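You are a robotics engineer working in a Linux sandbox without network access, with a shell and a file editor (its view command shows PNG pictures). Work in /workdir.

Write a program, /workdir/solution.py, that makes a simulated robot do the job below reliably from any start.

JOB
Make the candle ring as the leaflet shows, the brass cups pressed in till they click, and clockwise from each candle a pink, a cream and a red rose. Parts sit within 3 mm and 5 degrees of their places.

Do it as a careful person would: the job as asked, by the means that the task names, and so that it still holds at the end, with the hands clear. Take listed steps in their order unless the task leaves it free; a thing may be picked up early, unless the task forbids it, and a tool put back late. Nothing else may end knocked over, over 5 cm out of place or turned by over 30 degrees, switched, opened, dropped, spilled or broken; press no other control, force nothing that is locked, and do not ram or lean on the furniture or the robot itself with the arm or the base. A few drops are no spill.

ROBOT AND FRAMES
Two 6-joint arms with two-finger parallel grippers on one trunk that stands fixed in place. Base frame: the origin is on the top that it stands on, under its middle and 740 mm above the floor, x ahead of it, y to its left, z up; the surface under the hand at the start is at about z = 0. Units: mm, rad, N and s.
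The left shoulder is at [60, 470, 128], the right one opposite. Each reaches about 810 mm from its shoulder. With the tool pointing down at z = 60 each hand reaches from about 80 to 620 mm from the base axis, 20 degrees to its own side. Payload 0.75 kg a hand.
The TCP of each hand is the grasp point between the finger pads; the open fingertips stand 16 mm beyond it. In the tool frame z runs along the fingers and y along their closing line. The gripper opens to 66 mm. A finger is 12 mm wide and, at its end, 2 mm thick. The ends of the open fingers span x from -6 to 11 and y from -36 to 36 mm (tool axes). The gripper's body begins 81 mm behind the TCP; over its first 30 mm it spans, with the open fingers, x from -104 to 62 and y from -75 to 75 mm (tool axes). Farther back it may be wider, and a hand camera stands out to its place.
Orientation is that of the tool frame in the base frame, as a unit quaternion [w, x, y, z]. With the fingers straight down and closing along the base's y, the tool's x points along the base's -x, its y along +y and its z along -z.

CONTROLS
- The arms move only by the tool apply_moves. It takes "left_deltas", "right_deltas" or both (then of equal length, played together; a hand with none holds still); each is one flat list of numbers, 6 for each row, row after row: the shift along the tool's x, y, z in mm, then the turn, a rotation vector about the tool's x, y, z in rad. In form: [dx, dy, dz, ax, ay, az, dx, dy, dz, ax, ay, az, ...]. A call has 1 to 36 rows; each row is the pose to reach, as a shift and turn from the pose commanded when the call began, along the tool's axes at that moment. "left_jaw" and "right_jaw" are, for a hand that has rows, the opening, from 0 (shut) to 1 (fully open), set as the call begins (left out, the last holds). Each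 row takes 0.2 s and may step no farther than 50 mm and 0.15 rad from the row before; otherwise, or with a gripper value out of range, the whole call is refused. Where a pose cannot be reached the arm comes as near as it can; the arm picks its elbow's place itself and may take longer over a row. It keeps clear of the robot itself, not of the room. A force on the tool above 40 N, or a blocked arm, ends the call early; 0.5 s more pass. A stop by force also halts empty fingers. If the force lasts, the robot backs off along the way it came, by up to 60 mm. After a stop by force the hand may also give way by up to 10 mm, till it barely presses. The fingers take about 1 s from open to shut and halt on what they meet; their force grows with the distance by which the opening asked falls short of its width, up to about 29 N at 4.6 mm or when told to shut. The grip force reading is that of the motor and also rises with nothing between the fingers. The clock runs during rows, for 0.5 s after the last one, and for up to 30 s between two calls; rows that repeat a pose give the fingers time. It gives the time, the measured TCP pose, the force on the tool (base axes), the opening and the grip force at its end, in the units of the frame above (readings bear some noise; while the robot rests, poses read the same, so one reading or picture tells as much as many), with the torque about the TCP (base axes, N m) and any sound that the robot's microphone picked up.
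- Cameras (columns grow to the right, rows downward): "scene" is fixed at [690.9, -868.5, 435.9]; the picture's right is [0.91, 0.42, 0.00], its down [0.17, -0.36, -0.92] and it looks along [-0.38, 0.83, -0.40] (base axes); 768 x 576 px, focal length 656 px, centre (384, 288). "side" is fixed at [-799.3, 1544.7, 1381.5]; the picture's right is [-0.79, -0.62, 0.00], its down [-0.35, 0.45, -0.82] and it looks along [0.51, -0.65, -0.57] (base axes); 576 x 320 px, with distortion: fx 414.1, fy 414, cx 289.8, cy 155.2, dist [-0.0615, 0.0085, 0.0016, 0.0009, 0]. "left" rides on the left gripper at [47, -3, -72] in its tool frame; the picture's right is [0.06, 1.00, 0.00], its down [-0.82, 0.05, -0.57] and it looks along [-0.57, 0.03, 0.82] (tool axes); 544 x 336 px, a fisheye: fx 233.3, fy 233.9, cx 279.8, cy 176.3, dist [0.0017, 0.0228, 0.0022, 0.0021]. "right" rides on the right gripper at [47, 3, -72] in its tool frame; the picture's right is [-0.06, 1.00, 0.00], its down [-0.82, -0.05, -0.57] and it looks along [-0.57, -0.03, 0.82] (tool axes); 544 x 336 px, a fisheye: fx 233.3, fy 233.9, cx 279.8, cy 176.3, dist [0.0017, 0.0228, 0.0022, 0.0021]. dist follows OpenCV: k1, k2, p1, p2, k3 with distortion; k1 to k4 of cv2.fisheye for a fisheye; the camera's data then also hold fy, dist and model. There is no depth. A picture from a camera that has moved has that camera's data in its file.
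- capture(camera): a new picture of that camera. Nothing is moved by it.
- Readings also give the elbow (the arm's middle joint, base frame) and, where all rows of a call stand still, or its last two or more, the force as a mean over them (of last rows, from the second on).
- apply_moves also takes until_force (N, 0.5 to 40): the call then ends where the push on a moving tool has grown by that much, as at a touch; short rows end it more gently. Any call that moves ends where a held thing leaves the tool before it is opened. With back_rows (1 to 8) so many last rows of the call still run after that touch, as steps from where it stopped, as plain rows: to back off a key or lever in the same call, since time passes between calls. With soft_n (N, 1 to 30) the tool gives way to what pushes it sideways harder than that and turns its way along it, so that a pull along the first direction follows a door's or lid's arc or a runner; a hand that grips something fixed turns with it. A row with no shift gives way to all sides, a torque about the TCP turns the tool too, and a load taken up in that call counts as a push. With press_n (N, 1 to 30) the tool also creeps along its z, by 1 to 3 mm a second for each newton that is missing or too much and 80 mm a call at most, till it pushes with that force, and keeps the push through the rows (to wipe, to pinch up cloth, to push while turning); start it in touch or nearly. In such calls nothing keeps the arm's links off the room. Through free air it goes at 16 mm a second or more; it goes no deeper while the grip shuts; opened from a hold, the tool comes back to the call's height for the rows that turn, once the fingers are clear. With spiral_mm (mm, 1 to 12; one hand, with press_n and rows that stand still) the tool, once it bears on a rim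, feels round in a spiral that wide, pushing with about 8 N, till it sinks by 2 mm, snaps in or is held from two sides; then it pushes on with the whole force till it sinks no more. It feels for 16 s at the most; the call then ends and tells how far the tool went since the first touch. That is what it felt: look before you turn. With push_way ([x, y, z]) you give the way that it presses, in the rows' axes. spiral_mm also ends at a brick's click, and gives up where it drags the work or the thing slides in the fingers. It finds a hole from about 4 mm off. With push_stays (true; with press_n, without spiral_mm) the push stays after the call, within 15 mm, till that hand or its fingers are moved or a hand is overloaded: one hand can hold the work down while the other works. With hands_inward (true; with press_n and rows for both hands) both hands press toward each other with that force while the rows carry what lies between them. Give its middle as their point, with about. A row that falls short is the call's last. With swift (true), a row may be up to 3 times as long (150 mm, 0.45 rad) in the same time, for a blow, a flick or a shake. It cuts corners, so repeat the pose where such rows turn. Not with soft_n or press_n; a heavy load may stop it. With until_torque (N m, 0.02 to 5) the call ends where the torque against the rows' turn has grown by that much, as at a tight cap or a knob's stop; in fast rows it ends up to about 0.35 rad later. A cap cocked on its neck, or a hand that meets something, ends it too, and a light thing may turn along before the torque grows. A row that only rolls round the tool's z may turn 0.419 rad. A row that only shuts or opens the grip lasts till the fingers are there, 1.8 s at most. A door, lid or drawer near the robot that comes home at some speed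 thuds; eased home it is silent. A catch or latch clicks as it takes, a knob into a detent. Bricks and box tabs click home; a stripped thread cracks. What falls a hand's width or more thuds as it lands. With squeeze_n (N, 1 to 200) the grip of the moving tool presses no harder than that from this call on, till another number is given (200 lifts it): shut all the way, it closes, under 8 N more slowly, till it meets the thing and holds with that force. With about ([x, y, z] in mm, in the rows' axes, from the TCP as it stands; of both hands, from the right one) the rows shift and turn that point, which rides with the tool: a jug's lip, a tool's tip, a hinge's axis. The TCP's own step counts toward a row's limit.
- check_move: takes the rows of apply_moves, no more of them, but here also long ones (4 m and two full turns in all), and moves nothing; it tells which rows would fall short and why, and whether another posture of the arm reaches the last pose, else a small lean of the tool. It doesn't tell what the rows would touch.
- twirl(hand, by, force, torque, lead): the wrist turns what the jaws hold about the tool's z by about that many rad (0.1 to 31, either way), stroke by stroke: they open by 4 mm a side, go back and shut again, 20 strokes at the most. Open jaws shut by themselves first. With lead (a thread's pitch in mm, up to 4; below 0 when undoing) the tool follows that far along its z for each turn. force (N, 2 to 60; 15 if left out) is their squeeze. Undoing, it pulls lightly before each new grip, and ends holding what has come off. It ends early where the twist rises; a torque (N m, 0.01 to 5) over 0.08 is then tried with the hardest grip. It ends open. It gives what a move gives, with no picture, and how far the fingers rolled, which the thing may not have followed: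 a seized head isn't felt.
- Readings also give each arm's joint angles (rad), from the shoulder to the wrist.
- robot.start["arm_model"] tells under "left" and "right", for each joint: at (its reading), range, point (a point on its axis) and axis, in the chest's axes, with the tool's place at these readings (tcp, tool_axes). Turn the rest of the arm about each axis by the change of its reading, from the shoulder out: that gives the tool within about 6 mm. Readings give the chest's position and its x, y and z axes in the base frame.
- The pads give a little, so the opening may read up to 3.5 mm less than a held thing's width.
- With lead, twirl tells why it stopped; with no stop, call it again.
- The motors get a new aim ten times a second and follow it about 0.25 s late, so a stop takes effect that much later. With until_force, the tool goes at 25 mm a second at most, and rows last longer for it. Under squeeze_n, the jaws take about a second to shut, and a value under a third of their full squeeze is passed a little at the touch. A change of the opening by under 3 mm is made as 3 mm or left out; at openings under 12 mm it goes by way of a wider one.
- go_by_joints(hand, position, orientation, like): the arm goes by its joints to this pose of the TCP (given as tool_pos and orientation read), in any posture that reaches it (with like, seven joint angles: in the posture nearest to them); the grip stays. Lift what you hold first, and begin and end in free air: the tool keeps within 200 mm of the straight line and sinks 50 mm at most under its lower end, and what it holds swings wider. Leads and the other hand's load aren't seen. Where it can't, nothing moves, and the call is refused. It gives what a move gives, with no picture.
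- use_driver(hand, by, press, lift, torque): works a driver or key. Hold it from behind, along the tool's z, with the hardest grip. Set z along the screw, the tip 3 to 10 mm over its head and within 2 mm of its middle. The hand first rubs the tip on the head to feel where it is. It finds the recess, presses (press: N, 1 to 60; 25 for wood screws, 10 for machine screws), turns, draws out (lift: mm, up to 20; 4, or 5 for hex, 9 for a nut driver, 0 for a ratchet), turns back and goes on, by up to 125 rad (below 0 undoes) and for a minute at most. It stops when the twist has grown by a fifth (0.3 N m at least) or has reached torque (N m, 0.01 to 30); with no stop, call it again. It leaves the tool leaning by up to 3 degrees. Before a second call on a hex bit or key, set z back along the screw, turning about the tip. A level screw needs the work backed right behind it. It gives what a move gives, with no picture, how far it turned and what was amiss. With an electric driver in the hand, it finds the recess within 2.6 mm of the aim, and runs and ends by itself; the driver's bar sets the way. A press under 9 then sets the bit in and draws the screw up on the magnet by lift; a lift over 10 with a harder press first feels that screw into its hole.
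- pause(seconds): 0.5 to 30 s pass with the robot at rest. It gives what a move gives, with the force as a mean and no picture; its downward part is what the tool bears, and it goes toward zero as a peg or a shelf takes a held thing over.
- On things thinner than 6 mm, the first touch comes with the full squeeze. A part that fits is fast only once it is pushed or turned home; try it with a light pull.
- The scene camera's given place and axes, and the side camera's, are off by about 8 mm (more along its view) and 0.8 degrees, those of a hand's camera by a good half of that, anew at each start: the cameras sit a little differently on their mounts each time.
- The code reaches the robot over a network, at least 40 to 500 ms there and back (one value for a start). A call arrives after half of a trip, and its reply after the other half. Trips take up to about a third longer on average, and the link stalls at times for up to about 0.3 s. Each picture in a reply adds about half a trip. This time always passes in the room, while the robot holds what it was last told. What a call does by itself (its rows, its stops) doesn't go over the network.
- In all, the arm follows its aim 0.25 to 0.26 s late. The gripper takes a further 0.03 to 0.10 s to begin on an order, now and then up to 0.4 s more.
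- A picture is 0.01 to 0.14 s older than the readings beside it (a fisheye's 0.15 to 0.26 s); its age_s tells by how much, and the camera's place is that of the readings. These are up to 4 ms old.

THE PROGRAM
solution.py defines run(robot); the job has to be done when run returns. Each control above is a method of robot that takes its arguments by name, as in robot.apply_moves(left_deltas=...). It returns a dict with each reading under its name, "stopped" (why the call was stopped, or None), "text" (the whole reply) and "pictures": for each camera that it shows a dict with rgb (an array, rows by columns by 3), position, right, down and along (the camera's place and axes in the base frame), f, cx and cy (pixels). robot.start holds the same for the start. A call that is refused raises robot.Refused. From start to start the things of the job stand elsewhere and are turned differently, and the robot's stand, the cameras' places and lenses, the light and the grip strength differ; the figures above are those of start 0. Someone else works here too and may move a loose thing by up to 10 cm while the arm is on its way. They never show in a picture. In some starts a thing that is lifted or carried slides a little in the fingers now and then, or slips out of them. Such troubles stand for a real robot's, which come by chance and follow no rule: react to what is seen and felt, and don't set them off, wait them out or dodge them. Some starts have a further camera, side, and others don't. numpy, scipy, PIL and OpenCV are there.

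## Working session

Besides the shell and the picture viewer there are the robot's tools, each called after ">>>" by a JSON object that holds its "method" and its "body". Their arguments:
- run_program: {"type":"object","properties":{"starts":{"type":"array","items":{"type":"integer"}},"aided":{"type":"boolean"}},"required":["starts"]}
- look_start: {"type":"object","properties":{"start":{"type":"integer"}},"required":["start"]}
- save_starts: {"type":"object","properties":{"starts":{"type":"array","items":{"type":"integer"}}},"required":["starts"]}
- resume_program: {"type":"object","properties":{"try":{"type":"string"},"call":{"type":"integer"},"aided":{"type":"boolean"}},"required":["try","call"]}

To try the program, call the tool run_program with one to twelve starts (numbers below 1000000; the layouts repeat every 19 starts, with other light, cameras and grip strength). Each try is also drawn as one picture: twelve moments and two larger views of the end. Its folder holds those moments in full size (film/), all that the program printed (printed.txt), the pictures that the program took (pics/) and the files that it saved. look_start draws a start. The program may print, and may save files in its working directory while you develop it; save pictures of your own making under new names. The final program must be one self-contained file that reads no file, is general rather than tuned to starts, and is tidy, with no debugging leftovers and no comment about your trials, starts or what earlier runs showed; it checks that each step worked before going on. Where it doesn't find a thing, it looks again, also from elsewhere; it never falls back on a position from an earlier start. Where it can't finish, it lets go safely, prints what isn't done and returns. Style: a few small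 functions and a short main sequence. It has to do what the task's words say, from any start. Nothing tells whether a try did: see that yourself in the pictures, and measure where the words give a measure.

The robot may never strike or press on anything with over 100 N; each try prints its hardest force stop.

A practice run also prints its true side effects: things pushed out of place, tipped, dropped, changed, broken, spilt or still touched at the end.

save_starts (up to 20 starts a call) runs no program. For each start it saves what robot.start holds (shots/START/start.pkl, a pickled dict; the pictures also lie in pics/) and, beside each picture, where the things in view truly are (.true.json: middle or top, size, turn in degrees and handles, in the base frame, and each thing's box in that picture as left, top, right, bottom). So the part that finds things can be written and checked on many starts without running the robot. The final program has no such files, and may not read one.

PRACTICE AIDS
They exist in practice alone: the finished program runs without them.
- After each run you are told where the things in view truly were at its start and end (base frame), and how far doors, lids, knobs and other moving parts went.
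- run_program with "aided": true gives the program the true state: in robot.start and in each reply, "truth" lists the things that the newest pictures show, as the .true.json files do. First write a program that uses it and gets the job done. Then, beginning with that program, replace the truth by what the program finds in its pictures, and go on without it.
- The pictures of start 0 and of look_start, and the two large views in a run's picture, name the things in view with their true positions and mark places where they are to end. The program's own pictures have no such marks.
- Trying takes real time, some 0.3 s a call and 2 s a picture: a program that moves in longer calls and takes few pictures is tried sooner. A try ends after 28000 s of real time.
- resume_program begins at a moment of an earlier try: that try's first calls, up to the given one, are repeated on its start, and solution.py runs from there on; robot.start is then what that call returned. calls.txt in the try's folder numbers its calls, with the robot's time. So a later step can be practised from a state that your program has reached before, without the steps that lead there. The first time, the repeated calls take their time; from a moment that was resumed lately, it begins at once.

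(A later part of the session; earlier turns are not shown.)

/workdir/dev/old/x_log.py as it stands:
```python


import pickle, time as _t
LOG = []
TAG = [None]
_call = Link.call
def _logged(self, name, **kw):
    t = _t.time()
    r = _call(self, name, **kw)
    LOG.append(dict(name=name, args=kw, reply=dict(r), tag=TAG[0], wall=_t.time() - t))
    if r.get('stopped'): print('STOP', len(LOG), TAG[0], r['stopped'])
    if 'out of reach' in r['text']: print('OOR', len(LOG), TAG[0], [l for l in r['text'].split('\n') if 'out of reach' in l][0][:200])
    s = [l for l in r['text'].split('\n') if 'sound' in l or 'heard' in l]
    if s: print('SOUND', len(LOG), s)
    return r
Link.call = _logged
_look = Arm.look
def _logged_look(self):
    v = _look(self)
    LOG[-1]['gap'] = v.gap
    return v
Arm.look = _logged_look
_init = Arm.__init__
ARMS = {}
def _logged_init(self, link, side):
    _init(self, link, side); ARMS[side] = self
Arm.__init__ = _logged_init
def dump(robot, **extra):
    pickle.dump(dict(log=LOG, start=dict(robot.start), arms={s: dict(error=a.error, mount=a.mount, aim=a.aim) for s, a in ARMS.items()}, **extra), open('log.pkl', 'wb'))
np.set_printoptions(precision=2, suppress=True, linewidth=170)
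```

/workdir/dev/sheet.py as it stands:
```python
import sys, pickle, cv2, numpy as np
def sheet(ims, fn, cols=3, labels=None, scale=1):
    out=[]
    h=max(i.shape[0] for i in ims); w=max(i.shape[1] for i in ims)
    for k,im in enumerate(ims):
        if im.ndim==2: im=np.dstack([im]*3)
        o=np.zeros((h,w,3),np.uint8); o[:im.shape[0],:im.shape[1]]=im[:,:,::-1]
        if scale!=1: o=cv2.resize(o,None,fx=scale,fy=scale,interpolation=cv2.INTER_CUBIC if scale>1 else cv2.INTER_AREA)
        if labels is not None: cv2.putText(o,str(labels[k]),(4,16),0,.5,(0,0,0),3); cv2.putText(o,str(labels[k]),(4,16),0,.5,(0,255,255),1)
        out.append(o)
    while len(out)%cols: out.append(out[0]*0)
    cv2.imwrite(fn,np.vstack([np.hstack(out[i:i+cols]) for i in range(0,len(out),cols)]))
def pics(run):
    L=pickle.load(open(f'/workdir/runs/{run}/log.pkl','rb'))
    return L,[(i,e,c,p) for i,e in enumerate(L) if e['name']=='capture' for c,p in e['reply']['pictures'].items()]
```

```bash
cd /workdir; cat dev/m7_work.py dev/m8_main.py dev/x_log.py
```

```text
SLANTS = (.3, .45, .6, .8)


def grip_pose(hold, slant, pad, roll=0.0, flip=0):
    """The tool in a part's frame: slanting from the part's axis toward its x, the camera on the tip's side unless flipped."""
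    return pose(rot(EZ * roll) @ rot(-EY * slant) @ rot(EZ * np.pi * flip), -EZ * hold) @ pose(np.eye(3), [-2.5, 0, -pad])


def axis_frame(T, up=EZ):
    return along(T[:3, 3], T[:3, 2], up)


def holding(held, frame):
    """The tool's pose that puts the held part at this frame, with the hand on the side of its x."""
    return frame @ inv(axis_frame(held.T, -EZ))


def slant_of(held):
    return np.arctan2(held.T[0, 2], held.T[2, 2])


def show_pose(arm):
    s = SIDE[arm.side]
    return holding(arm.held, along([220, 23 * s, 205], heading(-2.1 * s)))


def leanings(T, pivot, axis):
    """The pose, and the same tipped about an axis through the pivot."""
    for angle in (0, .3, -.3, .6, -.6):
        yield pose(rot(axis * angle), pivot) @ shifted(T, -pivot)


def plan_placing(bench, arm, held, hole):
    kind, p, options = held.kind, hole_at(bench.ring, hole), []
    for turn, spare in product(TURNS, (7, 4)):
        T = holding(held, along(p + EZ * kind.release, -EZ, heading(turn)))
        options.append(Record(poses=[T, drawn_back(T, 30), drawn_back(T, 65), shifted(T, EZ * (kind.entry - kind.release + 30))],
                              turn=turn, gap=2 * (kind.radius + spare), enough=spare + 3,
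                              worth=heading(turn) @ unit(shoulder(arm.side) - p) + bench.random.random()))
    return bench.room(arm, 0).choose(arm, options)


def ease_of_placing(bench, arm, kind, hole):
    """For each slant of the grip, how well the arm can set the part in: 0 at best, under -5 if it had better not."""
    grips = {slant: Record(kind=kind, T=inv(grip_pose(kind.hold, slant, kind.pads[0]))) for slant in SLANTS}
    return {slant: min(plan_placing(bench, arm, held, hole).room - 9, 0) - 10 * abs(slant - .6) for slant, held in grips.items()}


def plan_grasp(bench, arm, part, ease, near=None):
    """The best grip on a loose part, given the ease of placing it; near is a tool pose to keep close to."""
    kind, frame, options = part.kind, axis_frame(part.T), []
    inward = unit((shoulder(arm.side) - frame[:3, 3]) * [1, 1, 0])
    slants = SLANTS + ((1.0, 1.2, 1.4, 1.57, 1.75, 1.95) if kind.stem else ())
    for slant, roll, flip in product(slants, TURNS, (0, 1) if kind.stem else (0,)):
        T = frame @ grip_pose(0, slant, 0, roll, flip)
        tilt, direct = np.arccos(np.clip(-T[2, 2], -1, 1)), slant in SLANTS and not flip
        worth = max(ease[slant] if direct else max(ease.values()) - 3, -9 - 4 * (slant < 1.1)) - 4 * tilt - flip
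        worth += .5 * bench.random.random() - (0 if near is None else 3 * norm(delta(near, T)[3:]))
        for pad, spare in product(kind.pads, (9, 6, 3.5)) if tilt < 1.1 else ():
            T = frame @ grip_pose(kind.hold, slant, pad, roll, flip)
            poses = [T, drawn_back(T, 25), drawn_back(T, 65), shifted(T, EZ * 35), shifted(T, EZ * 85 + inward * 20)]
            options.append(Record(poses=poses, part=part, gap=2 * (kind.radius + spare), worth=worth - .4 * (pad - kind.pads[0]), enough=spare))
    return bench.room(arm, -4, part).choose(arm, options)


def has_hold(arm, kind):
    return -9 < arm.gap() - 2 * kind.radius < 4


def pick(bench, kind, ease):
    """Take up the part of this kind that is easiest to get at; returns the arm that holds it."""
    plans = [plan_grasp(bench, arm, part, ease[arm]) for part in bench.loose if part.kind is kind for arm in bench.arms]
    plans = [plan for plan in plans if plan.room > -6]
    if not plans:
        raise Trouble(f"no {kind.name} is in sight and reach")
    plan = max(plans, key=lambda plan: plan.merit + 20 * min(plan.part.score, .9))
    arm, part, across = plan.arm, plan.part, plan.poses[0][:3, 1]
    bench.park(arm.other)
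    side = bench.look_at(arm, middle(part), across, .7)
    bench.go(arm, plan.poses[2], jaw=plan.gap)
    found = fit_part([side, arm.look()], kind, leanings(part.T, middle(part), across), [6, 6, 6, .2, .2, .1])
    note("  pick", arm.side, middle(part), "room %.1f gap %.0f" % (plan.room, plan.gap), "agree", found.agree, "change", delta(part.T, found.T))
    part.T = found.T
    if found.agree.min() < .3 or (plan := plan_grasp(bench, arm, part, ease[arm], plan.poses[0])).room < -6:
        raise Trouble(f"a {kind.name} is not where it was")
    T, close, far, lifted, high = plan.poses
    bench.go(arm, far, jaw=plan.gap)
    for stop in (close, T):
        arm.line(stop, step=12)
        arm.settle(stop, within=1.0 if plan.room < 6 else 1.6)
    note("    at", delta(T, arm.here()), "room %.1f gap %.0f" % (plan.room, plan.gap))
    arm.grip(0, squeeze_n=kind.squeeze)
    note("    gap", arm.gap())
    if not has_hold(arm, kind):
        raise Trouble(f"the fingers missed a {kind.name}")
    arm.held = Record(kind=kind, T=inv(arm.here()) @ part.T)
    arm.held.T[1, 3] -= middle(arm.held)[1]
    bench.loose.remove(part)
    arm.line(lifted, step=8)
    arm.line(high)
    return arm


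def measure(arm, views):
    """Find how the held part sits in the fingers; tells whether it was clearly seen."""
    hand, kind = views[0].tool, arm.held.kind
    if not has_hold(arm, kind):
        raise Trouble(f"a {kind.name} has left the fingers")
    found = fit_part(views, kind, leanings(hand @ arm.held.T, hand[:3, 3], hand[:3, 1]), [6, 6, 6, .2, .2, .1])
    note("    measure", found.agree, "change", delta(hand @ arm.held.T, found.T), "held", (inv(hand) @ found.T)[:3, 3], "%.2f" % slant_of(arm.held))
    if found.agree.min() > .25:
        arm.held.T = inv(hand) @ found.T
    return found.agree.min() > .25


def show(bench, arm):
    """Hold the part up before both cameras."""
    bench.go(arm, show_pose(arm))
    T = arm.here() @ arm.held.T
    side = bench.look_at(arm.other, T[:3, 3], arm.here()[:3, 1], 1.2, 140)
    return measure(arm, [arm.look(), side])


def hand_over(giver, taker, T, part, squeeze, width, opening):
    """The taker moves in to the pose T and grips the part; if it has it, the giver lets go and backs off."""
    taker.line(T, step=15)
    taker.settle(T, within=1.5)
    before, gap = taker.gap(), taker.grip(0, squeeze_n=squeeze)
    note("    hand_over", taker.side, gap)
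    if max(2, width - 9) < gap < width + 4:
        giver.held, taker.held = None, Record(kind=part.kind, T=inv(taker.here()) @ part.T)
    free = taker if giver.held else giver
    free.grip(opening if free is giver else before)
    free.back_off(50)
    return free is giver


def regrip(bench, arm, slant):
    """Change the grip to this slant, while the other hand holds the part by its lower end."""
    kind, other = arm.held.kind, arm.other
    arm.line(show_pose(arm))
    part, width = Record(kind=kind, T=axis_frame(arm.here() @ arm.held.T)), 2 * kind.bulk[-1][2]
    vise = part.T @ grip_pose(-kind.stem, 2.37, 7, -SIDE[arm.side] * np.pi / 2)
    bench.go(other, drawn_back(vise, 40), jaw=width + 16)
    if not hand_over(arm, other, vise, part, 15, width, 2 * kind.radius + 21):
        return
    grip = grip_pose(kind.hold, slant, kind.pads[0])
    for _ in range(2):
        bench.go(arm, drawn_back(part.T @ grip, 50))
        found = fit_part([arm.look()], kind, [part.T], [2, 2, 2, .06, .06, .01])
        note("    regrip", found.agree, delta(part.T, found.T))
        part.T = axis_frame(found.T)
        if hand_over(other, arm, part.T @ grip, part, kind.squeeze, 2 * kind.radius, width + 24):
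            return
    raise Trouble(f"the grip on a {kind.name} could not be changed")


def grip_suits(held):
    """Whether the part sits squarely in the fingers, and so that they stay clear of the ring."""
    x, _, z = carry(inv(axis_frame(held.T, -EZ)), [2.5, 0, held.kind.pads[0]])
    return .2 < slant_of(held) < .95 and abs(held.T[1, 2]) < .2 and abs(x) < 8 and abs(z + held.kind.hold) < 2 + held.kind.length / 7


def press(arm, T):
    """Push the held cup home, harder and harder till it clicks."""
    for force in (8, 13, 18, 23, 28, 33):
        clicked = arm.link.clicks
        arm.push_down(T, arm.held.T[:3, 3], force)
        note("    press", force, delta(T @ arm.held.T, arm.here() @ arm.held.T), arm.link.last[arm.side + "_ft_force"], arm.link.clicks)
        if clicked:
            break
    arm.follow([arm.joints()])
    return arm.link.clicks > 0


def offset(views, kind, T):
    """How far the pictures show the part's middle from where the pose T has it."""
    found = fit_part(views, kind, [T], [4, 4, 4, .08, .08, .3])
    note("    offset", found.agree, middle(found) - middle(Record(kind=kind, T=T)), found.T[:2, 2])
    return middle(found) - middle(Record(kind=kind, T=T)) if found.agree.max() > .25 else np.full(3, 99)


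def insert(bench, arm, hole, nudge):
    """Set the held part into its hole under the other hand's camera; tells whether it went in."""
    held, kind, other, p = arm.held, arm.held.kind, arm.other, hole_at(bench.ring, hole)
    plan = plan_placing(bench, arm, held, hole)
    if plan.room < -4:
        return False

    def above(height):
        return holding(held, along(hole_at(bench.ring, hole) + nudge + EZ * height, -EZ, heading(plan.turn)))

    side = bench.look_at(other, p + EZ * (kind.entry - kind.spike + 15), plan.poses[0][:3, 1], .85, other_at=plan.poses)
    if not bench.track_ring([side]):
        bench.overview(other)
        return False
    if norm(hole_at(bench.ring, hole) - p) > 8:
        return False
    bench.go(arm, above(kind.entry + 30))
    views = [arm.look(), other.look()]
    if not (bench.track_ring(views) and measure(arm, views) and grip_suits(held)):
        return False
    arm.line(above(kind.entry + 3))
    arm.settle(above(kind.entry + 3), carry(held.T, EZ * kind.spike), .6)
    arm.link.clicks = 0
    for height, slack in ((kind.entry - 9, 5.5), (kind.release, 8)):
        arm.line(above(height), step=4)
        lag = (arm.here() @ held.T - above(height) @ held.T)[:3, 3]
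        note("    lag", lag)
        if lag[2] > slack:
            break
    else:
        if press(arm, above(0)) if kind is CUP else norm(offset([arm.look(), other.look()], kind, above(kind.release) @ held.T)) < 6:
            arm.grip(plan.gap)
            arm.held = None
            arm.back_off(60)
            return True
    arm.line(above(kind.entry + 30), step=8)
    return False


def put_down(bench, arm):
    """Leave the held part on a free spot of the table that both arms reach."""
    kind, options, things = arm.held.kind, [], bench.room(arm, -200)
    for x, y in product(np.arange(90, 520, 25), np.arange(-300, 301, 25)):
        worth = min(things.distance(np.array([x, y, 15])), 70) - max(norm(shoulder(side) - [x, y, 0]) for side in SIDE) / 6
        for turn in TURNS[::2]:
            frame = along([x, y, kind.radius + 2], heading(turn)) @ pose(np.eye(3), EZ * (kind.length - kind.spike) / 2)
            if kind is COLLAR:
                frame = along([x, y, 2], -EZ, heading(turn))
            T = holding(arm.held, frame)
            options.append(Record(poses=[T, shifted(T, EZ * 75), drawn_back(T, 65)], gap=2 * kind.radius + 18, enough=10,
                                  worth=worth - norm(ik(arm.side, T)[3::2])))
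    plan = bench.room(arm, -4).choose(arm, options)
    if plan.room > -5:
        bench.go(arm, plan.poses[1])
        arm.line(plan.poses[0], step=12)
        arm.settle(plan.poses[0], within=2.5, upright=1)
        arm.grip(plan.gap)
        bench.loose.append(Record(kind=kind, T=arm.here() @ arm.held.T, score=1))
        note("  put down", middle(bench.loose[-1]))
        arm.held = None
        arm.line(plan.poses[2])
    return not arm.held


def lay_aside(bench, arm):
    bench.park(arm.other)
    for _ in range(3):
        if put_down(bench, arm):
            return
        if arm.held.kind.stem and show(bench, arm):
            regrip(bench, arm, np.pi / 2)
            bench.park(arm.other)
    raise Trouble(f"there is no place for a {arm.held.kind.name}")


def install(bench, kind, hole):
    """Fetch a part and set it in; if only the other arm has room to do that, lay it where that arm can take it."""
    ease = {arm: ease_of_placing(bench, arm, kind, hole) for arm in bench.arms}
    note("  ease", *[np.array([*e.values()]) for e in ease.values()])
    arm = pick(bench, kind, ease)
    if max(ease[arm].values()) < min(-5, max(ease[arm.other].values()) - 3):
        return lay_aside(bench, arm)
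    for attempt in range(8):
        if (kind.spike or attempt) and not show(bench, arm):
            continue
        if not grip_suits(arm.held) or plan_placing(bench, arm, arm.held, hole).room < 0 and attempt < 2:
            if not kind.stem:
                break
            regrip(bench, arm, max(ease[arm], key=ease[arm].get))
        elif insert(bench, arm, hole, bench.random.normal(size=3) * [.4, .4, 0] * max(attempt - 2, 0)):
            bench.placed.append((kind, hole))
            views = [arm.look(), arm.other.look()]
            bench.track_ring(views)
            offset(views, kind, bench.seat(kind, hole).T)
            return
    raise Trouble(f"a {kind.name} would not go in")


def clear_hands(bench):
    """After a mishap: draw the empty hand away, and leave on the table what the other one holds."""
    for arm in sorted(bench.arms, key=lambda arm: bool(arm.held)):
        if arm.held and arm.gap() > 2:
            arm.line(shifted(arm.here(), EZ * np.clip(150 - arm.here()[2, 3], 0, 60)))
            lay_aside(bench, arm)
        else:
            arm.held = None
            arm.grip(min(arm.gap() + 14, 66))
            arm.back_off(50)
        bench.park(arm)


def check_ring(bench):
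    """Look at the finished ring, and strike off what does not sit in its place."""
    views = []
    for arm in bench.arms:
        bench.park(arm.other)
        views += bench.overview(arm)
    bench.park(arm)
    for kind, hole in list(bench.placed):
        seat = bench.seat(kind, hole)
        note(kind.name, hole)
        offset(best_views(views, middle(seat), 4), kind, seat.T)


def run(robot):
    bench = Bench(robot)
    for arm in bench.arms:
        arm.sync()
    for attempt in range(4):
        try:
            if attempt:
                clear_hands(bench)
            bench.survey(shake=attempt > 0)
            while todo := [step for step in STEPS if step not in bench.placed]:
                install(bench, *todo[0])
            check_ring(bench)
            return
        except Trouble as trouble:
            print("Trouble:", trouble)


import pickle, time as _t, copy, traceback
LOG, SNAPS, TAG, BENCH = [], {}, [None], []
def note(*a): print(len(LOG), *a)
_call = Link.call
def _logged(self, name, **kw):
    r = _call(self, name, **kw)
    LOG.append(dict(name=name, args=kw, reply=dict(r), tag=TAG[0]))
    if r.get('stopped'): note('STOP', TAG[0], r['stopped'])
    s = [l for l in r['text'].split('\n') if 'sound' in l or 'heard' in l or 'out of reach' in l]
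    if s: note('SOUND', str(s)[:200])
    return r
Link.call = _logged
_look = Arm.look
def _logged_look(self):
    v = _look(self)
    LOG[-1]['gap'] = v.gap; LOG[-1]['held'] = self.held and (self.held.kind.name, self.held.T.copy())
    return v
Arm.look = _logged_look
_init = Bench.__init__
def _logged_init(self, robot):
    _init(self, robot); BENCH.append(self)
Bench.__init__ = _logged_init
KINDS = {k.name: k for k in (CUP, COLLAR, CANDLE, RED, CREAM, PINK)}
def state(b):
    return copy.deepcopy(dict(ring=b.ring, furniture=b.furniture, loose=[(p.kind.name, p.T, p.score) for p in b.loose], placed=[(k.name, h) for k, h in b.placed],
                arms={a.side: {k: v for k, v in vars(a).items() if k not in ('link', 'other', 'held', 'fingers')} for a in b.arms}))
_install = install
def install(bench, kind, hole):
    TAG[0] = '%s %d' % (kind.name, hole); SNAPS[len(LOG)] = state(bench)
    note('==', TAG[0], 't=%.0f' % bench.arms[0].link.last['time'], bench.ring)
    _install(bench, kind, hole)
_run = run
def run(robot):
    try:
        _run(robot)
    except Exception:
        traceback.print_exc(file=__import__('sys').stdout)
    finally:
        b = BENCH[0]; note('end t=%.0f' % b.arms[0].link.last['time'], len(b.placed), b.ring)
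        pickle.dump(dict(log=LOG, start=dict(robot.start), snaps=SNAPS, end=state(b), arms={a.side: {k: v for k, v in vars(a).items() if k not in ('link', 'other', 'held')} for a in b.arms}), open('log.pkl', 'wb'))
np.set_printoptions(precision=2, suppress=True, linewidth=200)
```

```bash
cd /workdir; cat dev/m2_ring.py dev/m3_fit.py dev/m3z_kinds.py dev/m5_see.py
```

```text
HOLE_CIRCLE, RING_TOP = 95.0, 36.0


def hole_at(ring, k):
    """Hole k of a ring (x, y, turn), counted clockwise from a cup's hole."""
    a = ring[2] - np.asarray(k) * np.pi / 6
    return np.stack([ring[0] + HOLE_CIRCLE * np.cos(a), ring[1] + HOLE_CIRCLE * np.sin(a), RING_TOP + 0 * a], -1)


def mossness(rgb):
    r, g, b = np.moveaxis(rgb.astype(np.float32), -1, 0)
    return ramp((g - b) / (g + b + 12), .2, .4) * ramp((g - r) / (g + r + 12), 0, .05)


def annulus(inner, outer):
    n = int(outer) + 1
    d = np.hypot(*np.mgrid[-n:n + 1, -n:n + 1])
    kernel = ((d >= inner) & (d <= outer)).astype(np.float32)
    return kernel / kernel.sum()


def spots_in_moss(view, centre, half):
    points = grid(centre, half, 1.0, RING_TOP)
    moss = view.sample(mossness(view.rgb), points)
    score = cv2.filter2D(moss, -1, annulus(10, 14)) - cv2.filter2D(moss, -1, annulus(0, 7))
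    return points[(score > .6) & (score == ndimage.maximum_filter(score, 15))]


def rim_centre(view, p):
    """Middle of the hole's rim near p, or None."""
    green = view.rgb[..., 1].astype(np.float32) - view.rgb[..., 2]
    a = np.arange(40) * np.pi / 20
    spokes, radii = np.c_[np.cos(a), np.sin(a), 0 * a], np.arange(4.5, 11.3, .1)
    terms = np.c_[spokes[:, :2], np.ones(40), np.cos(2 * a), np.sin(2 * a)]
    for _ in range(3):
        S = view.sample(green, p + spokes[:, None] * radii[None, :, None])
        low, ends = np.median(S[:, :10]), S[:, -14:].mean(1)
        contrast = np.median(ends) - low
        seen = ends > low + .45 * contrast
        if contrast < 10 or seen.sum() < 20:
            return None
        edge = radii[0] + .1 * (1 - ramp(S, low + .25 * contrast, low + .75 * contrast)).sum(1)
        weight = seen * 1.0
        for _ in range(4):
            fit = np.linalg.lstsq(terms * weight[:, None], edge * weight, rcond=None)[0]
            miss = edge - terms @ fit
            weight = seen / np.sqrt(1 + (miss / .3) ** 2)
        p = p + [fit[0], fit[1], 0]
    return p if (seen & (abs(miss) < .6)).sum() >= 32 and 6.5 < fit[2] < 9.5 else None


def sight_empty_ring(view):
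    """Rough ring pose and the hole middles that one picture shows."""
    holes = [rim_centre(view, p) for p in spots_in_moss(view, (350, 0), 300)]
    holes = np.array([p for p in holes if p is not None])
    if len(holes) < 5:
        return None
    fit = least_squares(lambda c: norm(holes[:, :2] - c, axis=1) - HOLE_CIRCLE, holes[:, :2].mean(0), loss="cauchy", f_scale=3)
    holes = holes[abs(fit.fun) < 9]
    rim = holes[:, None] + np.array([[6, 0, 0], [0, 6, 0], [-6, 0, 0], [0, -6, 0]])
    dark = view.sample(view.rgb, rim)[..., 0].mean(1) < 1.1 * view.sample(view.rgb, 2 * rim - holes[:, None])[..., 0].mean(1)
    if len(holes) < 5 or not dark.any():
        return None
    angles = np.arctan2(*(holes[:, :2] - fit.x).T[::-1])
    return np.r_[fit.x, np.angle(np.exp(3j * angles[dark]).sum()) / 3], holes


def calibrate(views):
    """Fit both arms' errors and the ring's pose to the holes seen; returns that pose, or None."""
    sights = [(view, *found) for view in views if (found := sight_empty_ring(view))]
    if min(sum(view.arm.side == side for view, _, _ in sights) for side in SIDE) < 4:
        return None
    ring = np.median([rough for _, rough, _ in sights], axis=0)
    ring[2] = np.angle(sum(np.exp(3j * rough[2]) for _, rough, _ in sights)) / 3
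    marks = []
    for view, rough, holes in sights:
        rough[2] += np.round((ring[2] - rough[2]) * 1.5 / np.pi) * np.pi / 1.5
        numbers = norm(holes[:, None] - hole_at(rough, np.arange(12)), axis=2).argmin(1)
        marks.append((view, numbers, view.pixels(holes)))
    arms, n = list({view.arm.side: view.arm for view in views}.values()), len(ERROR_SPREAD)

    def misses(x):
        for arm, scaled in zip(arms, x[3:].reshape(-1, n)):
            arm.error = scaled * ERROR_SPREAD
        for view, _, _ in marks:
            view.arm.locate(view, view.arm.error)
        off = np.concatenate([(view.pixels(hole_at(ring + x[:3] * [1, 1, .01], k)) - uv).ravel() for view, k, uv in marks])
        return np.r_[off / .25 / (1 + off ** 2) ** .25, x[3:]]

    x = least_squares(misses, np.zeros(3 + n * len(arms)), method="lm").x
    blur = np.sqrt(np.mean(misses(x)[:-len(x) + 3] ** 2)) * .25
    note("calibration", len(marks), blur)
    for view in views:
        view.arm.locate(view, view.arm.error)
    return ring + x[:3] * [1, 1, .01] if blur < .8 else None


def turned(*profile):
    """Surface points of a body of revolution about z, from (z, radius) pairs."""
    return np.concatenate([heading(np.arange(32) * np.pi / 16) * r + EZ * z for z, r in profile])


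def outline(eye, points, spacing=1.5):
    """Points along the outline of a convex body seen from eye, and their outward normals."""
    d = points - eye
    w = unit(d.mean(0))
    u = unit(np.cross(w, [.3, .5, .1]))
    flat = d @ np.c_[u, np.cross(w, u)] * (norm(d.mean(0)) / (d @ w))[:, None]
    a = cv2.convexHull(flat.astype(np.float32), returnPoints=False)[:, 0]
    b = np.roll(a, -1)
    ends = np.r_[0, np.cumsum(norm(flat[b] - flat[a], axis=1))]
    at = np.interp(np.arange(0, ends[-1], spacing), ends, np.arange(len(ends)))
    a, b = a[at.astype(int)], b[at.astype(int)]
    normals = np.cross(d[b], d[a])
    return points[a] + (points[b] - points[a]) * (at % 1)[:, None], normals / (norm(normals, axis=1)[:, None] + 1e-9)


def find_edges(view, maps, points, normals, reach, either_way):
    """Along each normal: where the first map falls, how clearly, and whether the second lets it be seen."""
    step = max(.25, reach / 16)
    width = max(3, int(max(1.5, norm(points[0] - view.T[:3, 3]) / 130) / step))
    s = np.arange(-int(reach / step) - width, int(reach / step) + width + 1) * step
    values, seen = np.moveaxis(view.sample(maps, points[:, None] + normals[:, None] * s[None, :, None]), -1, 0).copy()
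    fall = cv2.filter2D(values, -1, np.r_[np.ones(width), 0, -np.ones(width)][None] / width)
    seen = cv2.erode(seen, np.ones((1, 2 * width + 1)))
    fall, s = (seen * (abs(fall) if either_way else fall))[:, width:-width], s[width:-width]
    best = (fall * np.exp(-(s / reach) ** 2)).argmax(1)
    near = (abs(s - s[best][:, None]) < width * step) * np.maximum(fall, 0) ** 2
    return (near * s).sum(1) / (near.sum(1) + 1e-9), ramp(fall.max(1), .2, .6), seen[:, seen.shape[1] // 2]


def fit_outline(views, pieces, T, spread, reaches=(8, 5, 3, 2, 1.5, 1.5)):
    """Move a body's pose T till its outlines lie on the pictures' edges; spread is how far it may be off.

    Also gives, for each picture and piece, the share of the outline that agrees and the share that is in sight.
    """
    start, hold = T, np.diag(1 / np.square(spread))
    maps = {(view, name): view.maps(name, "scene") for view in views for name in {piece[0] for piece in pieces}}
    for reach in reaches:
        marks = []
        for view in views:
            for name, points, rough in pieces:
                X, N = outline(view.T[:3, 3], carry(T, points))
                edges = find_edges(view, maps[view, name], X, N, reach + rough, name == "light")
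                x, n = carry(inv(T), X), N @ T[:3, :3]
                marks.append(np.c_[n, np.cross(x, n), np.transpose(edges), np.hypot(rough, norm(X - view.T[:3, 3], axis=1) / 400)])
        J, (shift, clear, seen, noise) = np.concatenate(marks)[:, :6], np.concatenate(marks)[:, 6:].T
        step = np.zeros(6)
        for _ in range(6):
            weight = clear / noise ** 2 / 8 / (1 + ((shift - J @ step) / (noise + reach / 6)) ** 2) ** 2
            step = np.linalg.solve((J.T * weight) @ J + hold, (J.T * weight) @ shift + hold @ delta(T, start))
        T = T @ motion(step)
    agree = clear * (abs(shift - J @ step) < np.minimum(2.5 * noise, 3))
    shares = [part.mean(0) for part in np.split(np.c_[agree, seen], np.cumsum([len(m) for m in marks])[:-1])]
    return T, *np.transpose(shares).reshape(2, len(views), -1)


# A part's frame has its origin in the middle of the body's base; its z points down when the part is in place.
# pieces: what the pictures show of it. bulk: cylinders (from, to, radius) round it.
# hold: how far behind the base it is gripped. pads: where that point may lie in the fingers.
# stem: where, before the base, the other hand holds it while the grip is changed.
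# entry, release, seat: the base's height over the ring where it starts to go in, is let go and comes to rest.
def rose(name, colour, step):
    head = turned((-40, 15), (-30, 18), (-16, 19), (-8, 16), (-3, 11), (0, 5))
    return Record(name=name + " rose", colour=colour, step=step, length=42, radius=20.5, spike=42,
                  pieces=[(colour, head, 1.5), ("green", turned((8, 3), (41, 2.4), (42, 1.7)), 0)],
                  bulk=[(-42, -9, 20.5), (-9, 0, 13), (0, 42, 3)],
                  hold=22, pads=(4, 10), squeeze=6, stem=24, entry=42, release=25, seat=16)


LEAF = np.array([[34, 0, -4], [28, -3.8, -4], [21.5, -4.8, -4], [16.7, -3, -4], [16.7, 9, -4], [24.5, 11.4, -4], [29.6, 7, -4]])
RED, CREAM, PINK = rose("red", "rosy", 3), rose("cream", "cream", 2), rose("pink", "rosy", 1)
CUP = Record(name="cup", colour="brass", step=0, length=28, radius=13, spike=22,
             pieces=[("brass", turned((-28, 13), (0, 13)), 0), ("brass", turned((0, 3.5), (18, 3.5), (22, 2)), 0)],
             bulk=[(-28, 0, 13), (0, 22, 4)],
             hold=17, pads=(7, 10), squeeze=200, stem=14, entry=22, release=6, seat=0)
COLLAR = Record(name="collar", colour="leaf", step=0, length=16, radius=16.5, spike=0,
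                pieces=[("not leaf", turned((-16, 14)), 0), ("not leaf", turned((0, 14)), 0), ("leaf", turned((-16, 16.5), (0, 16.5)), 0)]
                + [("leaf", LEAF @ rot(EZ * k * np.pi / 4), .8) for k in range(8)],
                bulk=[(-16, 0, 16.5), (-6, -2, 34)],
                hold=13, pads=(11,), squeeze=8, stem=None, entry=28, release=4, seat=0)
CANDLE = Record(name="candle", colour="light", step=0, length=110, radius=10, spike=0,
                pieces=[("light", turned((-110, 1.5), (-100, 10), (0, 10)), 0)],
                bulk=[(-110, 0, 10)],
                hold=75, pads=(4,), squeeze=12, stem=-15, entry=28, release=8, seat=5)
STEPS = [(kind, hole + kind.step) for kind in (CUP, COLLAR, RED, CREAM, PINK, CANDLE) for hole in (0, 4, 8)]


def balance(arm, views):
    """Learn a camera's colour cast and exposure from the table, and where its open fingers stand."""
    pictures = np.array([view.rgb for view in views if view.arm is arm])
    table = pictures[:, :200:4, 60:480:4].reshape(-1, 3).astype(float)
    fair = table[(table.min(1) > 50) & (table.max(1) < 250)]
    arm.tint, arm.level = np.median(fair / fair[:, 1:2], axis=0), np.percentile(table[:, 1], 75)
    arm.trust = .25 if arm.level > 250 else 1.0
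    dark = np.sort(pictures[..., 1], axis=0)[-2] < .7 * arm.level
    arm.fingers = cv2.dilate(dark.astype(np.float32), np.ones((5, 5)))


def vote(views, names, points, hidden_by=None):
    """For each name and point, the share of the views that show that thing there."""
    flat = points.reshape(-1, 3).astype(np.float32)
    sums = np.zeros((len(flat), len(names) + 1), np.float32)
    for view in views:
        distance = cdist(flat, view.T[None, :3, 3]).astype(np.float32)
        near = np.flatnonzero(distance < 560)
        if len(near):
            seen = view.maps("scene") * (view.maps("not " + hidden_by) if hidden_by else 1) * view.arm.trust
            shown = view.sample(np.dstack([view.maps(*names) * seen, seen]), flat[near])
            sums[near] += shown * ramp(distance[near], 620, 200) ** 2
    return (sums[:, :-1] / (sums[:, -1:] + .1)).T.reshape(len(names), *points.shape[:-1])


def lattice(low, high, step):
    return np.stack(np.meshgrid(*[np.arange(a, b + 1e-3, step) for a, b in zip(low, high)], indexing="ij"), -1)


def ball_mean(volume, step, inner, outer):
    n = int(outer / step)
    d = norm(lattice([-n] * 3, [n] * 3, 1), axis=-1) * step
    kernel = ((d >= inner) & (d <= outer)).astype(np.float32)
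    return fftconvolve(np.pad(volume, n, "edge"), kernel / kernel.sum(), "valid")


def peaks(score, least, apart):
    found = np.argwhere((score > least) & (score == ndimage.maximum_filter(score, apart)))
    return sorted(map(tuple, found), key=lambda at: -score[at])


def best_views(views, p, count=6):
    """The nearest pictures that show the point."""
    def worth(view):
        return view.sample(view.maps("scene"), p + turned((0, 25))).mean() * view.arm.trust / norm(view.T[:3, 3] - p)

    near = sorted(views, key=lambda view: norm(view.T[:3, 3] - p))[:24]
    return sorted(near, key=worth, reverse=True)[:count]


def fit_part(views, kind, guesses, spread):
    """The best of the guessed poses, fitted to the pictures, with how well it agrees."""
    parts = []
    for guess in guesses:
        T, agree, seen = fit_outline(views, kind.pieces, guess, spread)
        sunk = -min(carry(T, points)[:, 2].min() for _, points, _ in kind.pieces)
        score = (agree.sum(0) / (seen.sum(0) + .3)).mean() - .05 * max(sunk - 3, 0)
        parts.append(Record(kind=kind, T=T, score=score - .15 * (T[2, 2] > .8), agree=agree.sum(1) / (seen.sum(1) + .1)))
        if parts[-1].score > .7:
            break
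    return max(parts, key=lambda part: part.score)


def spike_directions(views, kind, centre):
    """The likeliest ways in which the stem or spike stands out from a part's body."""
    colour = kind.pieces[1][0]
    thin = vote(views, [colour], lattice(centre - 66, centre + 66, 3), kind.colour if kind.colour != colour else None)[0] ** 2
    thin = ndimage.gaussian_filter(thin, .7) - ndimage.gaussian_filter(thin, 2.5)
    up = np.linspace(-1, 1, 1500)
    ways = heading(np.arange(1500) * 2.39996) * np.sqrt(1 - up ** 2)[:, None] + EZ * up[:, None]
    line = ways[:, None] * (kind.length / 2 + np.linspace(.15, .9, 10) * kind.spike)[:, None]
    score = ndimage.map_coordinates(thin, (line.T + 66) / 3, order=1).mean(0) * (1 - .6 * np.maximum(up, 0)) + .03 * (up < -.99)
    score[line[:, -1, 2] + centre[2] < -2] = -1
    for _ in range(3):
        way = ways[score.argmax()]
        score[ways @ way > .85] = -1
        yield way


def kind_by_colour(views, centre):
    r, g, b = sum(view.sample(view.rgb, centre + turned((-5, 8), (5, 8))).mean(0) / view.arm.tint for view in views)
    return RED if r > 3 * g else PINK if b > g else CUP if b < .6 * g else CREAM


def find_spiked(views, kinds, points, volume):
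    """Roses or cups: round blobs of their colour, each with its stem or spike."""
    size, z = max(kinds[0].radius, 15), points[..., 2]
    blob = (ball_mean(volume, 5, 0, size - 3) - ball_mean(volume, 5, size + 3, size + 10)) * (z > kinds[0].radius - 4) * (z < 80)
    for at in peaks(blob, .25, 7)[:12]:
        centre = points[at]
        near = best_views(views, centre)
        if (kind := kind_by_colour(near, centre)) in kinds:
            guesses = (along(centre + way * kind.length / 2, way) for way in spike_directions(near, kind, centre))
            part = fit_part(near, kind, guesses, [8, 8, 8, .3, .3, .01])
            part.score += blob[at]
            yield part


def find_collars(views, points, volume):
    kernel = np.pad(annulus(3.4, 5.4), 3) - np.pad(annulus(0, 2), 6) / 2 - annulus(7.4, 8.5) / 2
    score = ndimage.convolve(volume, kernel[..., None], mode="nearest") * (points[..., 2] >= 0) * (points[..., 2] < 50)
    for at in peaks(score, .3, 11)[:6]:
        near, a = best_views(views, points[at]), np.arange(96) * np.pi / 48
        tips = vote(near, ["leaf"], points[at] + np.array([[[27]], [[29]], [[31]]]) * heading(a))[0]
        turn = np.angle((tips * np.exp(8j * a)).sum()) / 8
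        guesses = [along(points[at] + up * EZ * -4, -up * EZ, heading(turn + up * .07)) for up in (1, -1)]
        part = fit_part(near, COLLAR, guesses, [6, 6, 6, .1, .1, .1])
        part.score += score[at]
        yield part


def find_candles(views, block):
    """Candles that stand in the block."""
    points = carry(block, lattice((-BLOCK[0], -BLOCK[1], BLOCK[2]), BLOCK, 1.0)[:, :, 0])
    wood = vote(views, ["wood"], points)[0]
    score = cv2.filter2D(wood, -1, np.pad(annulus(0, 9), 7) * -1 + annulus(12, 16))
    for at in peaks(score, .25, 41)[:3]:
        foot = points[at] * [1, 1, 0] + EZ * 6
        part = fit_part(best_views(views, points[at], 8), CANDLE, [along(foot, -EZ)], [3, 3, .3, .01, .01, .01])
        part.score += score[at]
        yield part


def middle(part):
    return carry(part.T, [0, 0, -part.kind.length / 2])


def find_parts(views, low, high, block):
    """All parts between two corners of the table, the surest first."""
    points = lattice((*low, -10), (*high, 100), 5)
    *spiked, leaf = vote(views, ["brass", "rosy", "cream", "leaf"], points)
    found = [part for kinds, volume in zip(([CUP], [RED, PINK], [CREAM]), spiked) for part in find_spiked(views, kinds, points, volume)]
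    found += [*find_collars(views, points, leaf), *find_candles(views, block)]
    parts = []
    for part in sorted(found, key=lambda part: -part.score):
        if all(norm(middle(part) - middle(other)) > .8 * (part.kind.radius + other.kind.radius) for other in parts):
            parts.append(part)
    return parts


TABLE = np.array([(-70, -640), (700, 620)])
RACK, BLOCK, LEAFLET = (100, 100, 25), (57, 97, 28), (20, 215, 4)


def find_plate(views, colour, size, leeway, beside=None):
    """Where a rectangle of this colour, half length, half width and height lies, turned by up to leeway degrees."""
    points = lattice((*TABLE[0], size[2]), (*TABLE[1], size[2]), 3)[:, :, 0]
    image = vote(views, [colour], points)[0] * (beside.distance(points) > 10 if beside else 1)
    n = int(np.hypot(*size[:2]) / 3) + 6
    offsets, best = lattice((-n, -n), (n, n), 1) * 3, (-1, None)
    for turn in np.radians(np.arange(-leeway, leeway, 1.5)):
        beyond = (abs(offsets @ rot(EZ * turn)[:2, :2]) - size[:2]).max(-1)
        inside, border = ramp(beyond, 1.5, -1.5), ramp(abs(beyond - 7), 8.5, 5.5)
        score = cv2.filter2D(image, -1, inside / inside.sum() - border / border.sum(), borderType=cv2.BORDER_REPLICATE)
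        if score.max() > best[0]:
            best = score.max(), spot(*points.reshape(-1, 3)[score.argmax(), :2], turn)
    note("plate", colour, best[0])
    return best[1]
```

```bash
cd /workdir; cat dev/ld.py dev/t.py dev/sh.py dev/p1.py; ls runs; ls dev
```

```text
import pickle, sys, glob, os
sys.path.insert(0,'/workdir/dev')
from sheet import sheet
from plot import plots
for f in sorted(glob.glob('/workdir/dev/m[0-9]*_*.py')): exec(compile(open(f).read(),f,'exec'))
np.set_printoptions(precision=2, suppress=True, linewidth=170)
class FakeLink:
    def __init__(s,last): s.last=last
def load(run):
    D=pickle.load(open(f'/workdir/runs/{run}/log.pkl','rb'))
    link=FakeLink(D['start']); arms={}
    for s in SIDE:
        arms[s]=a=Arm.__new__(Arm); a.link=link; a.side=s; a.__dict__.update(D['arms'][s])
    D['arm']=arms; V={}
    for i,e in enumerate(D['log']):
        if e['name']=='capture' and e['args']['camera'] in SIDE:
            a=arms[e['args']['camera']]; link.call=lambda *x,**k: e['reply']
            v=a.look(); v.gap=e.get('gap',66); v.i=i; v.tag=e['tag']; V[i]=v
        elif e['name']!='capture' and 'time' in e['reply']: link.last=e['reply']
    D['V']=V
    return D
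def aims(D,side):
    """(index, aim rows, reading) for each move of a side"""
    a=D['arm'][side]; a.link.last=D['start']; aim=a.reading(); out=[]
    for i,e in enumerate(D['log']):
        if e['name']=='go_by_joints' and e['args']['hand']==side:
            w,x,y,z=e['args']['orientation']; aim=pose(Rotation.from_quat([x,y,z,w]).as_matrix(),e['args']['position'])
        if e['name']=='apply_moves' and side+'_deltas' in e['args']:
            rows=[aim@motion(d) for d in np.reshape(e['args'][side+'_deltas'],(-1,6))]
            a.link.last=e['reply']; out.append((i,rows,a.reading())); aim=rows[-1]
            if e['reply']['stopped']: aim=a.reading()
    return out
exec(open('/workdir/dev/x_col.py').read())
import json
STARTS=[1,2,3,4,5,9,10,12,15,16,17,18]
def truth(s):
    T={}
    for f in glob.glob(f'/workdir/shots/{s%19}/pics/*.true.json'):
        for t in json.load(open(f))['things']: T[(t['name'],*t['centre'])]=t
    return list(T.values())
STARTS=list(range(19))
def survey_run(s): return load(os.path.basename(glob.glob(f'/workdir/runs/01[45]_start{s}')[0]))
_survey_run=survey_run
def survey_run(s):
    D=_survey_run(s); ring,E=pickle.load(open('/workdir/dev/recal.pkl','rb'))[s]
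    for k,a in D['arm'].items(): a.error=E[k]
    for v in D['V'].values(): v.arm.locate(v,v.arm.error)
    D['ring']=ring
    return D
_survey_run2=survey_run
def survey_run(s):
    D=_survey_run2(s); D['views']=list(D['V'].values())
    for a in D['arm'].values(): balance(a,D['views'])
    T=truth(s); D['off']=np.r_[D['ring'][:2]-[t for t in T if 'ring' in t['name']][0]['centre'][:2],0]; D['truth']=T
    return D
from ld import *
import time
KINDS={k.name:k for k in (CUP,COLLAR,CANDLE,RED,CREAM,PINK)}
def fake_bench(s):
    S=pickle.load(open(f'seen/{s}.pkl','rb')); b=Bench.__new__(Bench); b.random=np.random.default_rng(1)
    arms=[]
    for side in SIDE:
        a=Arm.__new__(Arm); a.side=side; a.error=S['err'][side]; a.held=None; a.mount=pose(np.eye(3),[47,0,-72])
        a.q=a.joints_for(tool([290,400*SIDE[side],270])); a.joints=(lambda a=a:a.q); a.gap=lambda:66; arms.append(a)
    arms[0].other,arms[1].other=arms[::-1]; b.arms=arms; b.ring=S['ring']; b.placed=[]; F=S['F']; leaflet=F['leaflet']
    b.furniture=[solid(F['rack'],0,25,0,RACK[:2]), solid(F['block'], 0, BLOCK[2], 0, BLOCK[:2]), solid(spot(leaflet[0, 3] + 395, 0), 0, 900, 0, (200, 2000)),
                          solid(leaflet @ motion([-21, 0, 0, 0, .52, 0]) @ spot(50, 0), 0, 330, 0, (53, 215))]
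    b.loose=[]
    for n,T,sc in S['parts']:
        if sum(p.kind.name==n for p in b.loose)<3: b.loose.append(Record(kind=KINDS[n],T=T,score=sc))
    return b
if __name__=='__main__':
  for s in map(int,sys.argv[1:]):
    b=fake_bench(s); t=time.time(); out=''
    for kind,hole in STEPS:
        plans=[plan_grasp(b,p) for p in b.loose if p.kind is kind]
        plan=max(plans,key=lambda p:p.merit)
        if plan.room<-50: out+=f' [{kind.name} NONE {[middle(p).round() for p in b.loose if p.kind is kind]}]'; b.loose.remove([p for p in b.loose if p.kind is kind][0]); continue
        a=plan.arm; part=plan.part; L=inv(plan.poses[0])@part.T; phi=np.arctan2(L[0,2],L[2,2]); b.loose.remove(part)
        tilt=np.arccos(-plan.poses[0][2,2])
        if abs(phi)>.9: L=inv(grip_pose(kind.hold,.6,kind.pads[0]))
        a.held=Record(kind=kind,T=L); pl=plan_placing(b,a,hole); a.held=None; b.placed.append((kind,hole))
        if plan.room<5 or pl.room<5 or (a.side=='left')!=('rose' in kind.name) or tilt>.75:
            out+=f' [{kind.name} {a.side[0]} {middle(part).round().astype(int)} phi {phi:.2f} tilt {tilt:.2f} pad {plan.pad} room {plan.room:.1f}/{plan.enough}; hole {hole} {pl.room:.1f}]'
    print(s,round(time.time()-t),out,flush=True)
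from ld import *
run=sys.argv[1]
D=pickle.load(open(f'/workdir/runs/{run}/log.pkl','rb'))
a,b=(int(sys.argv[2]),int(sys.argv[3])) if len(sys.argv)>3 else (0,99999)
cols=int(sys.argv[4]) if len(sys.argv)>4 else 3
ims=[];lab=[]
for i,e in enumerate(D['log']):
    if e['name']=='capture' and a<=i<=b:
        c=e['args']['camera']; im=e['reply']['pictures'][c]['rgb']
        if c not in SIDE: im=cv2.resize(im,(544,408))[30:366]
        ims.append(im); lab.append(f"{i} {c} {e['tag']}")
print(len(ims))
sheet(ims,'/workdir/v/a.png',cols,lab,scale=min(1,3/cols))
def run(robot):
    link = Link(robot); out = []
    for side in ('right',):
        arm = Arm.__new__(Arm); arm.link = link; arm.side = side; arm.error = np.zeros(len(ERROR_SPREAD)); arm.sync()
        arm.swing(ik(side, tool([260, 330 * SIDE[side], 200])))
        rng = np.random.default_rng(0)
        for n in range(700):
            r, az = rng.uniform(130, 230), -SIDE[side] * rng.uniform(-.6, 1.9)
            p = shoulder(side) * [1, 1, 0] + r * heading(np.array(az)) + EZ * rng.uniform(12, 26)
            lean, tilt = rng.uniform(-np.pi, np.pi), rng.uniform(0, .8)
            T = tool(p, lean, tilt, az - lean + rng.uniform(-2.6, 2.6))
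            if not (within_limits(ik(side, T)) and within_limits(ik(side, drawn_back(T, 65)))): continue
            path = [tool(shoulder(side) * [1, 1, 0] + 240 * heading(np.array(az)) + EZ * 150, az), drawn_back(T, 65), T]
            t = robot.check_move(**{side + '_deltas': np.concatenate([delta(arm.aim, X) for X in path]).tolist()})['text']
            out.append((side, T, t))
            if n < 12: print(round(r), t[:400])
    pickle.dump(out, open('probe.pkl', 'wb'))
002_start0
003_start0
003_start13
003_start9
004_start0
005_start0
005_start5
006_start0
007_start0
008_start0
009_start0
010_start0
011_start0
012_start0
013_start0
014_start1
014_start10
014_start12
014_start15
014_start16
014_start17
014_start18
014_start2
014_start3
014_start4
014_start5
014_start9
015_start0
015_start11
015_start13
015_start14
015_start6
015_start7
015_start8
016_start0
017_start0
a2.py
base.py
cam.py
e1.py
e10.py
e11.py
e12.py
e2.py
e3.py
e4.py
e5.py
e6.py
e7.py
e8.py
e9.py
evalsee.py
explib.py
fit1.py
fit2.py
holes.py
ld.py
m0_head.py
m1_arm.py
m2_ring.py
m3_fit.py
m3z_kinds.py
m4_room.py
m5_see.py
m6_bench.py
m7_work.py
m8_main.py
mk.sh
o1.txt
o2.txt
old
ortho.py
p1.py
plan_hand.py
plan_scan.py
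plan_survey.py
plot.py
recal.pkl
recal.py
seen
sh.py
sheet.py
t.py
t2.py
t3.py
t4.py
truthpts.pkl
x_col.py
x_log.py
x_phys.py
```

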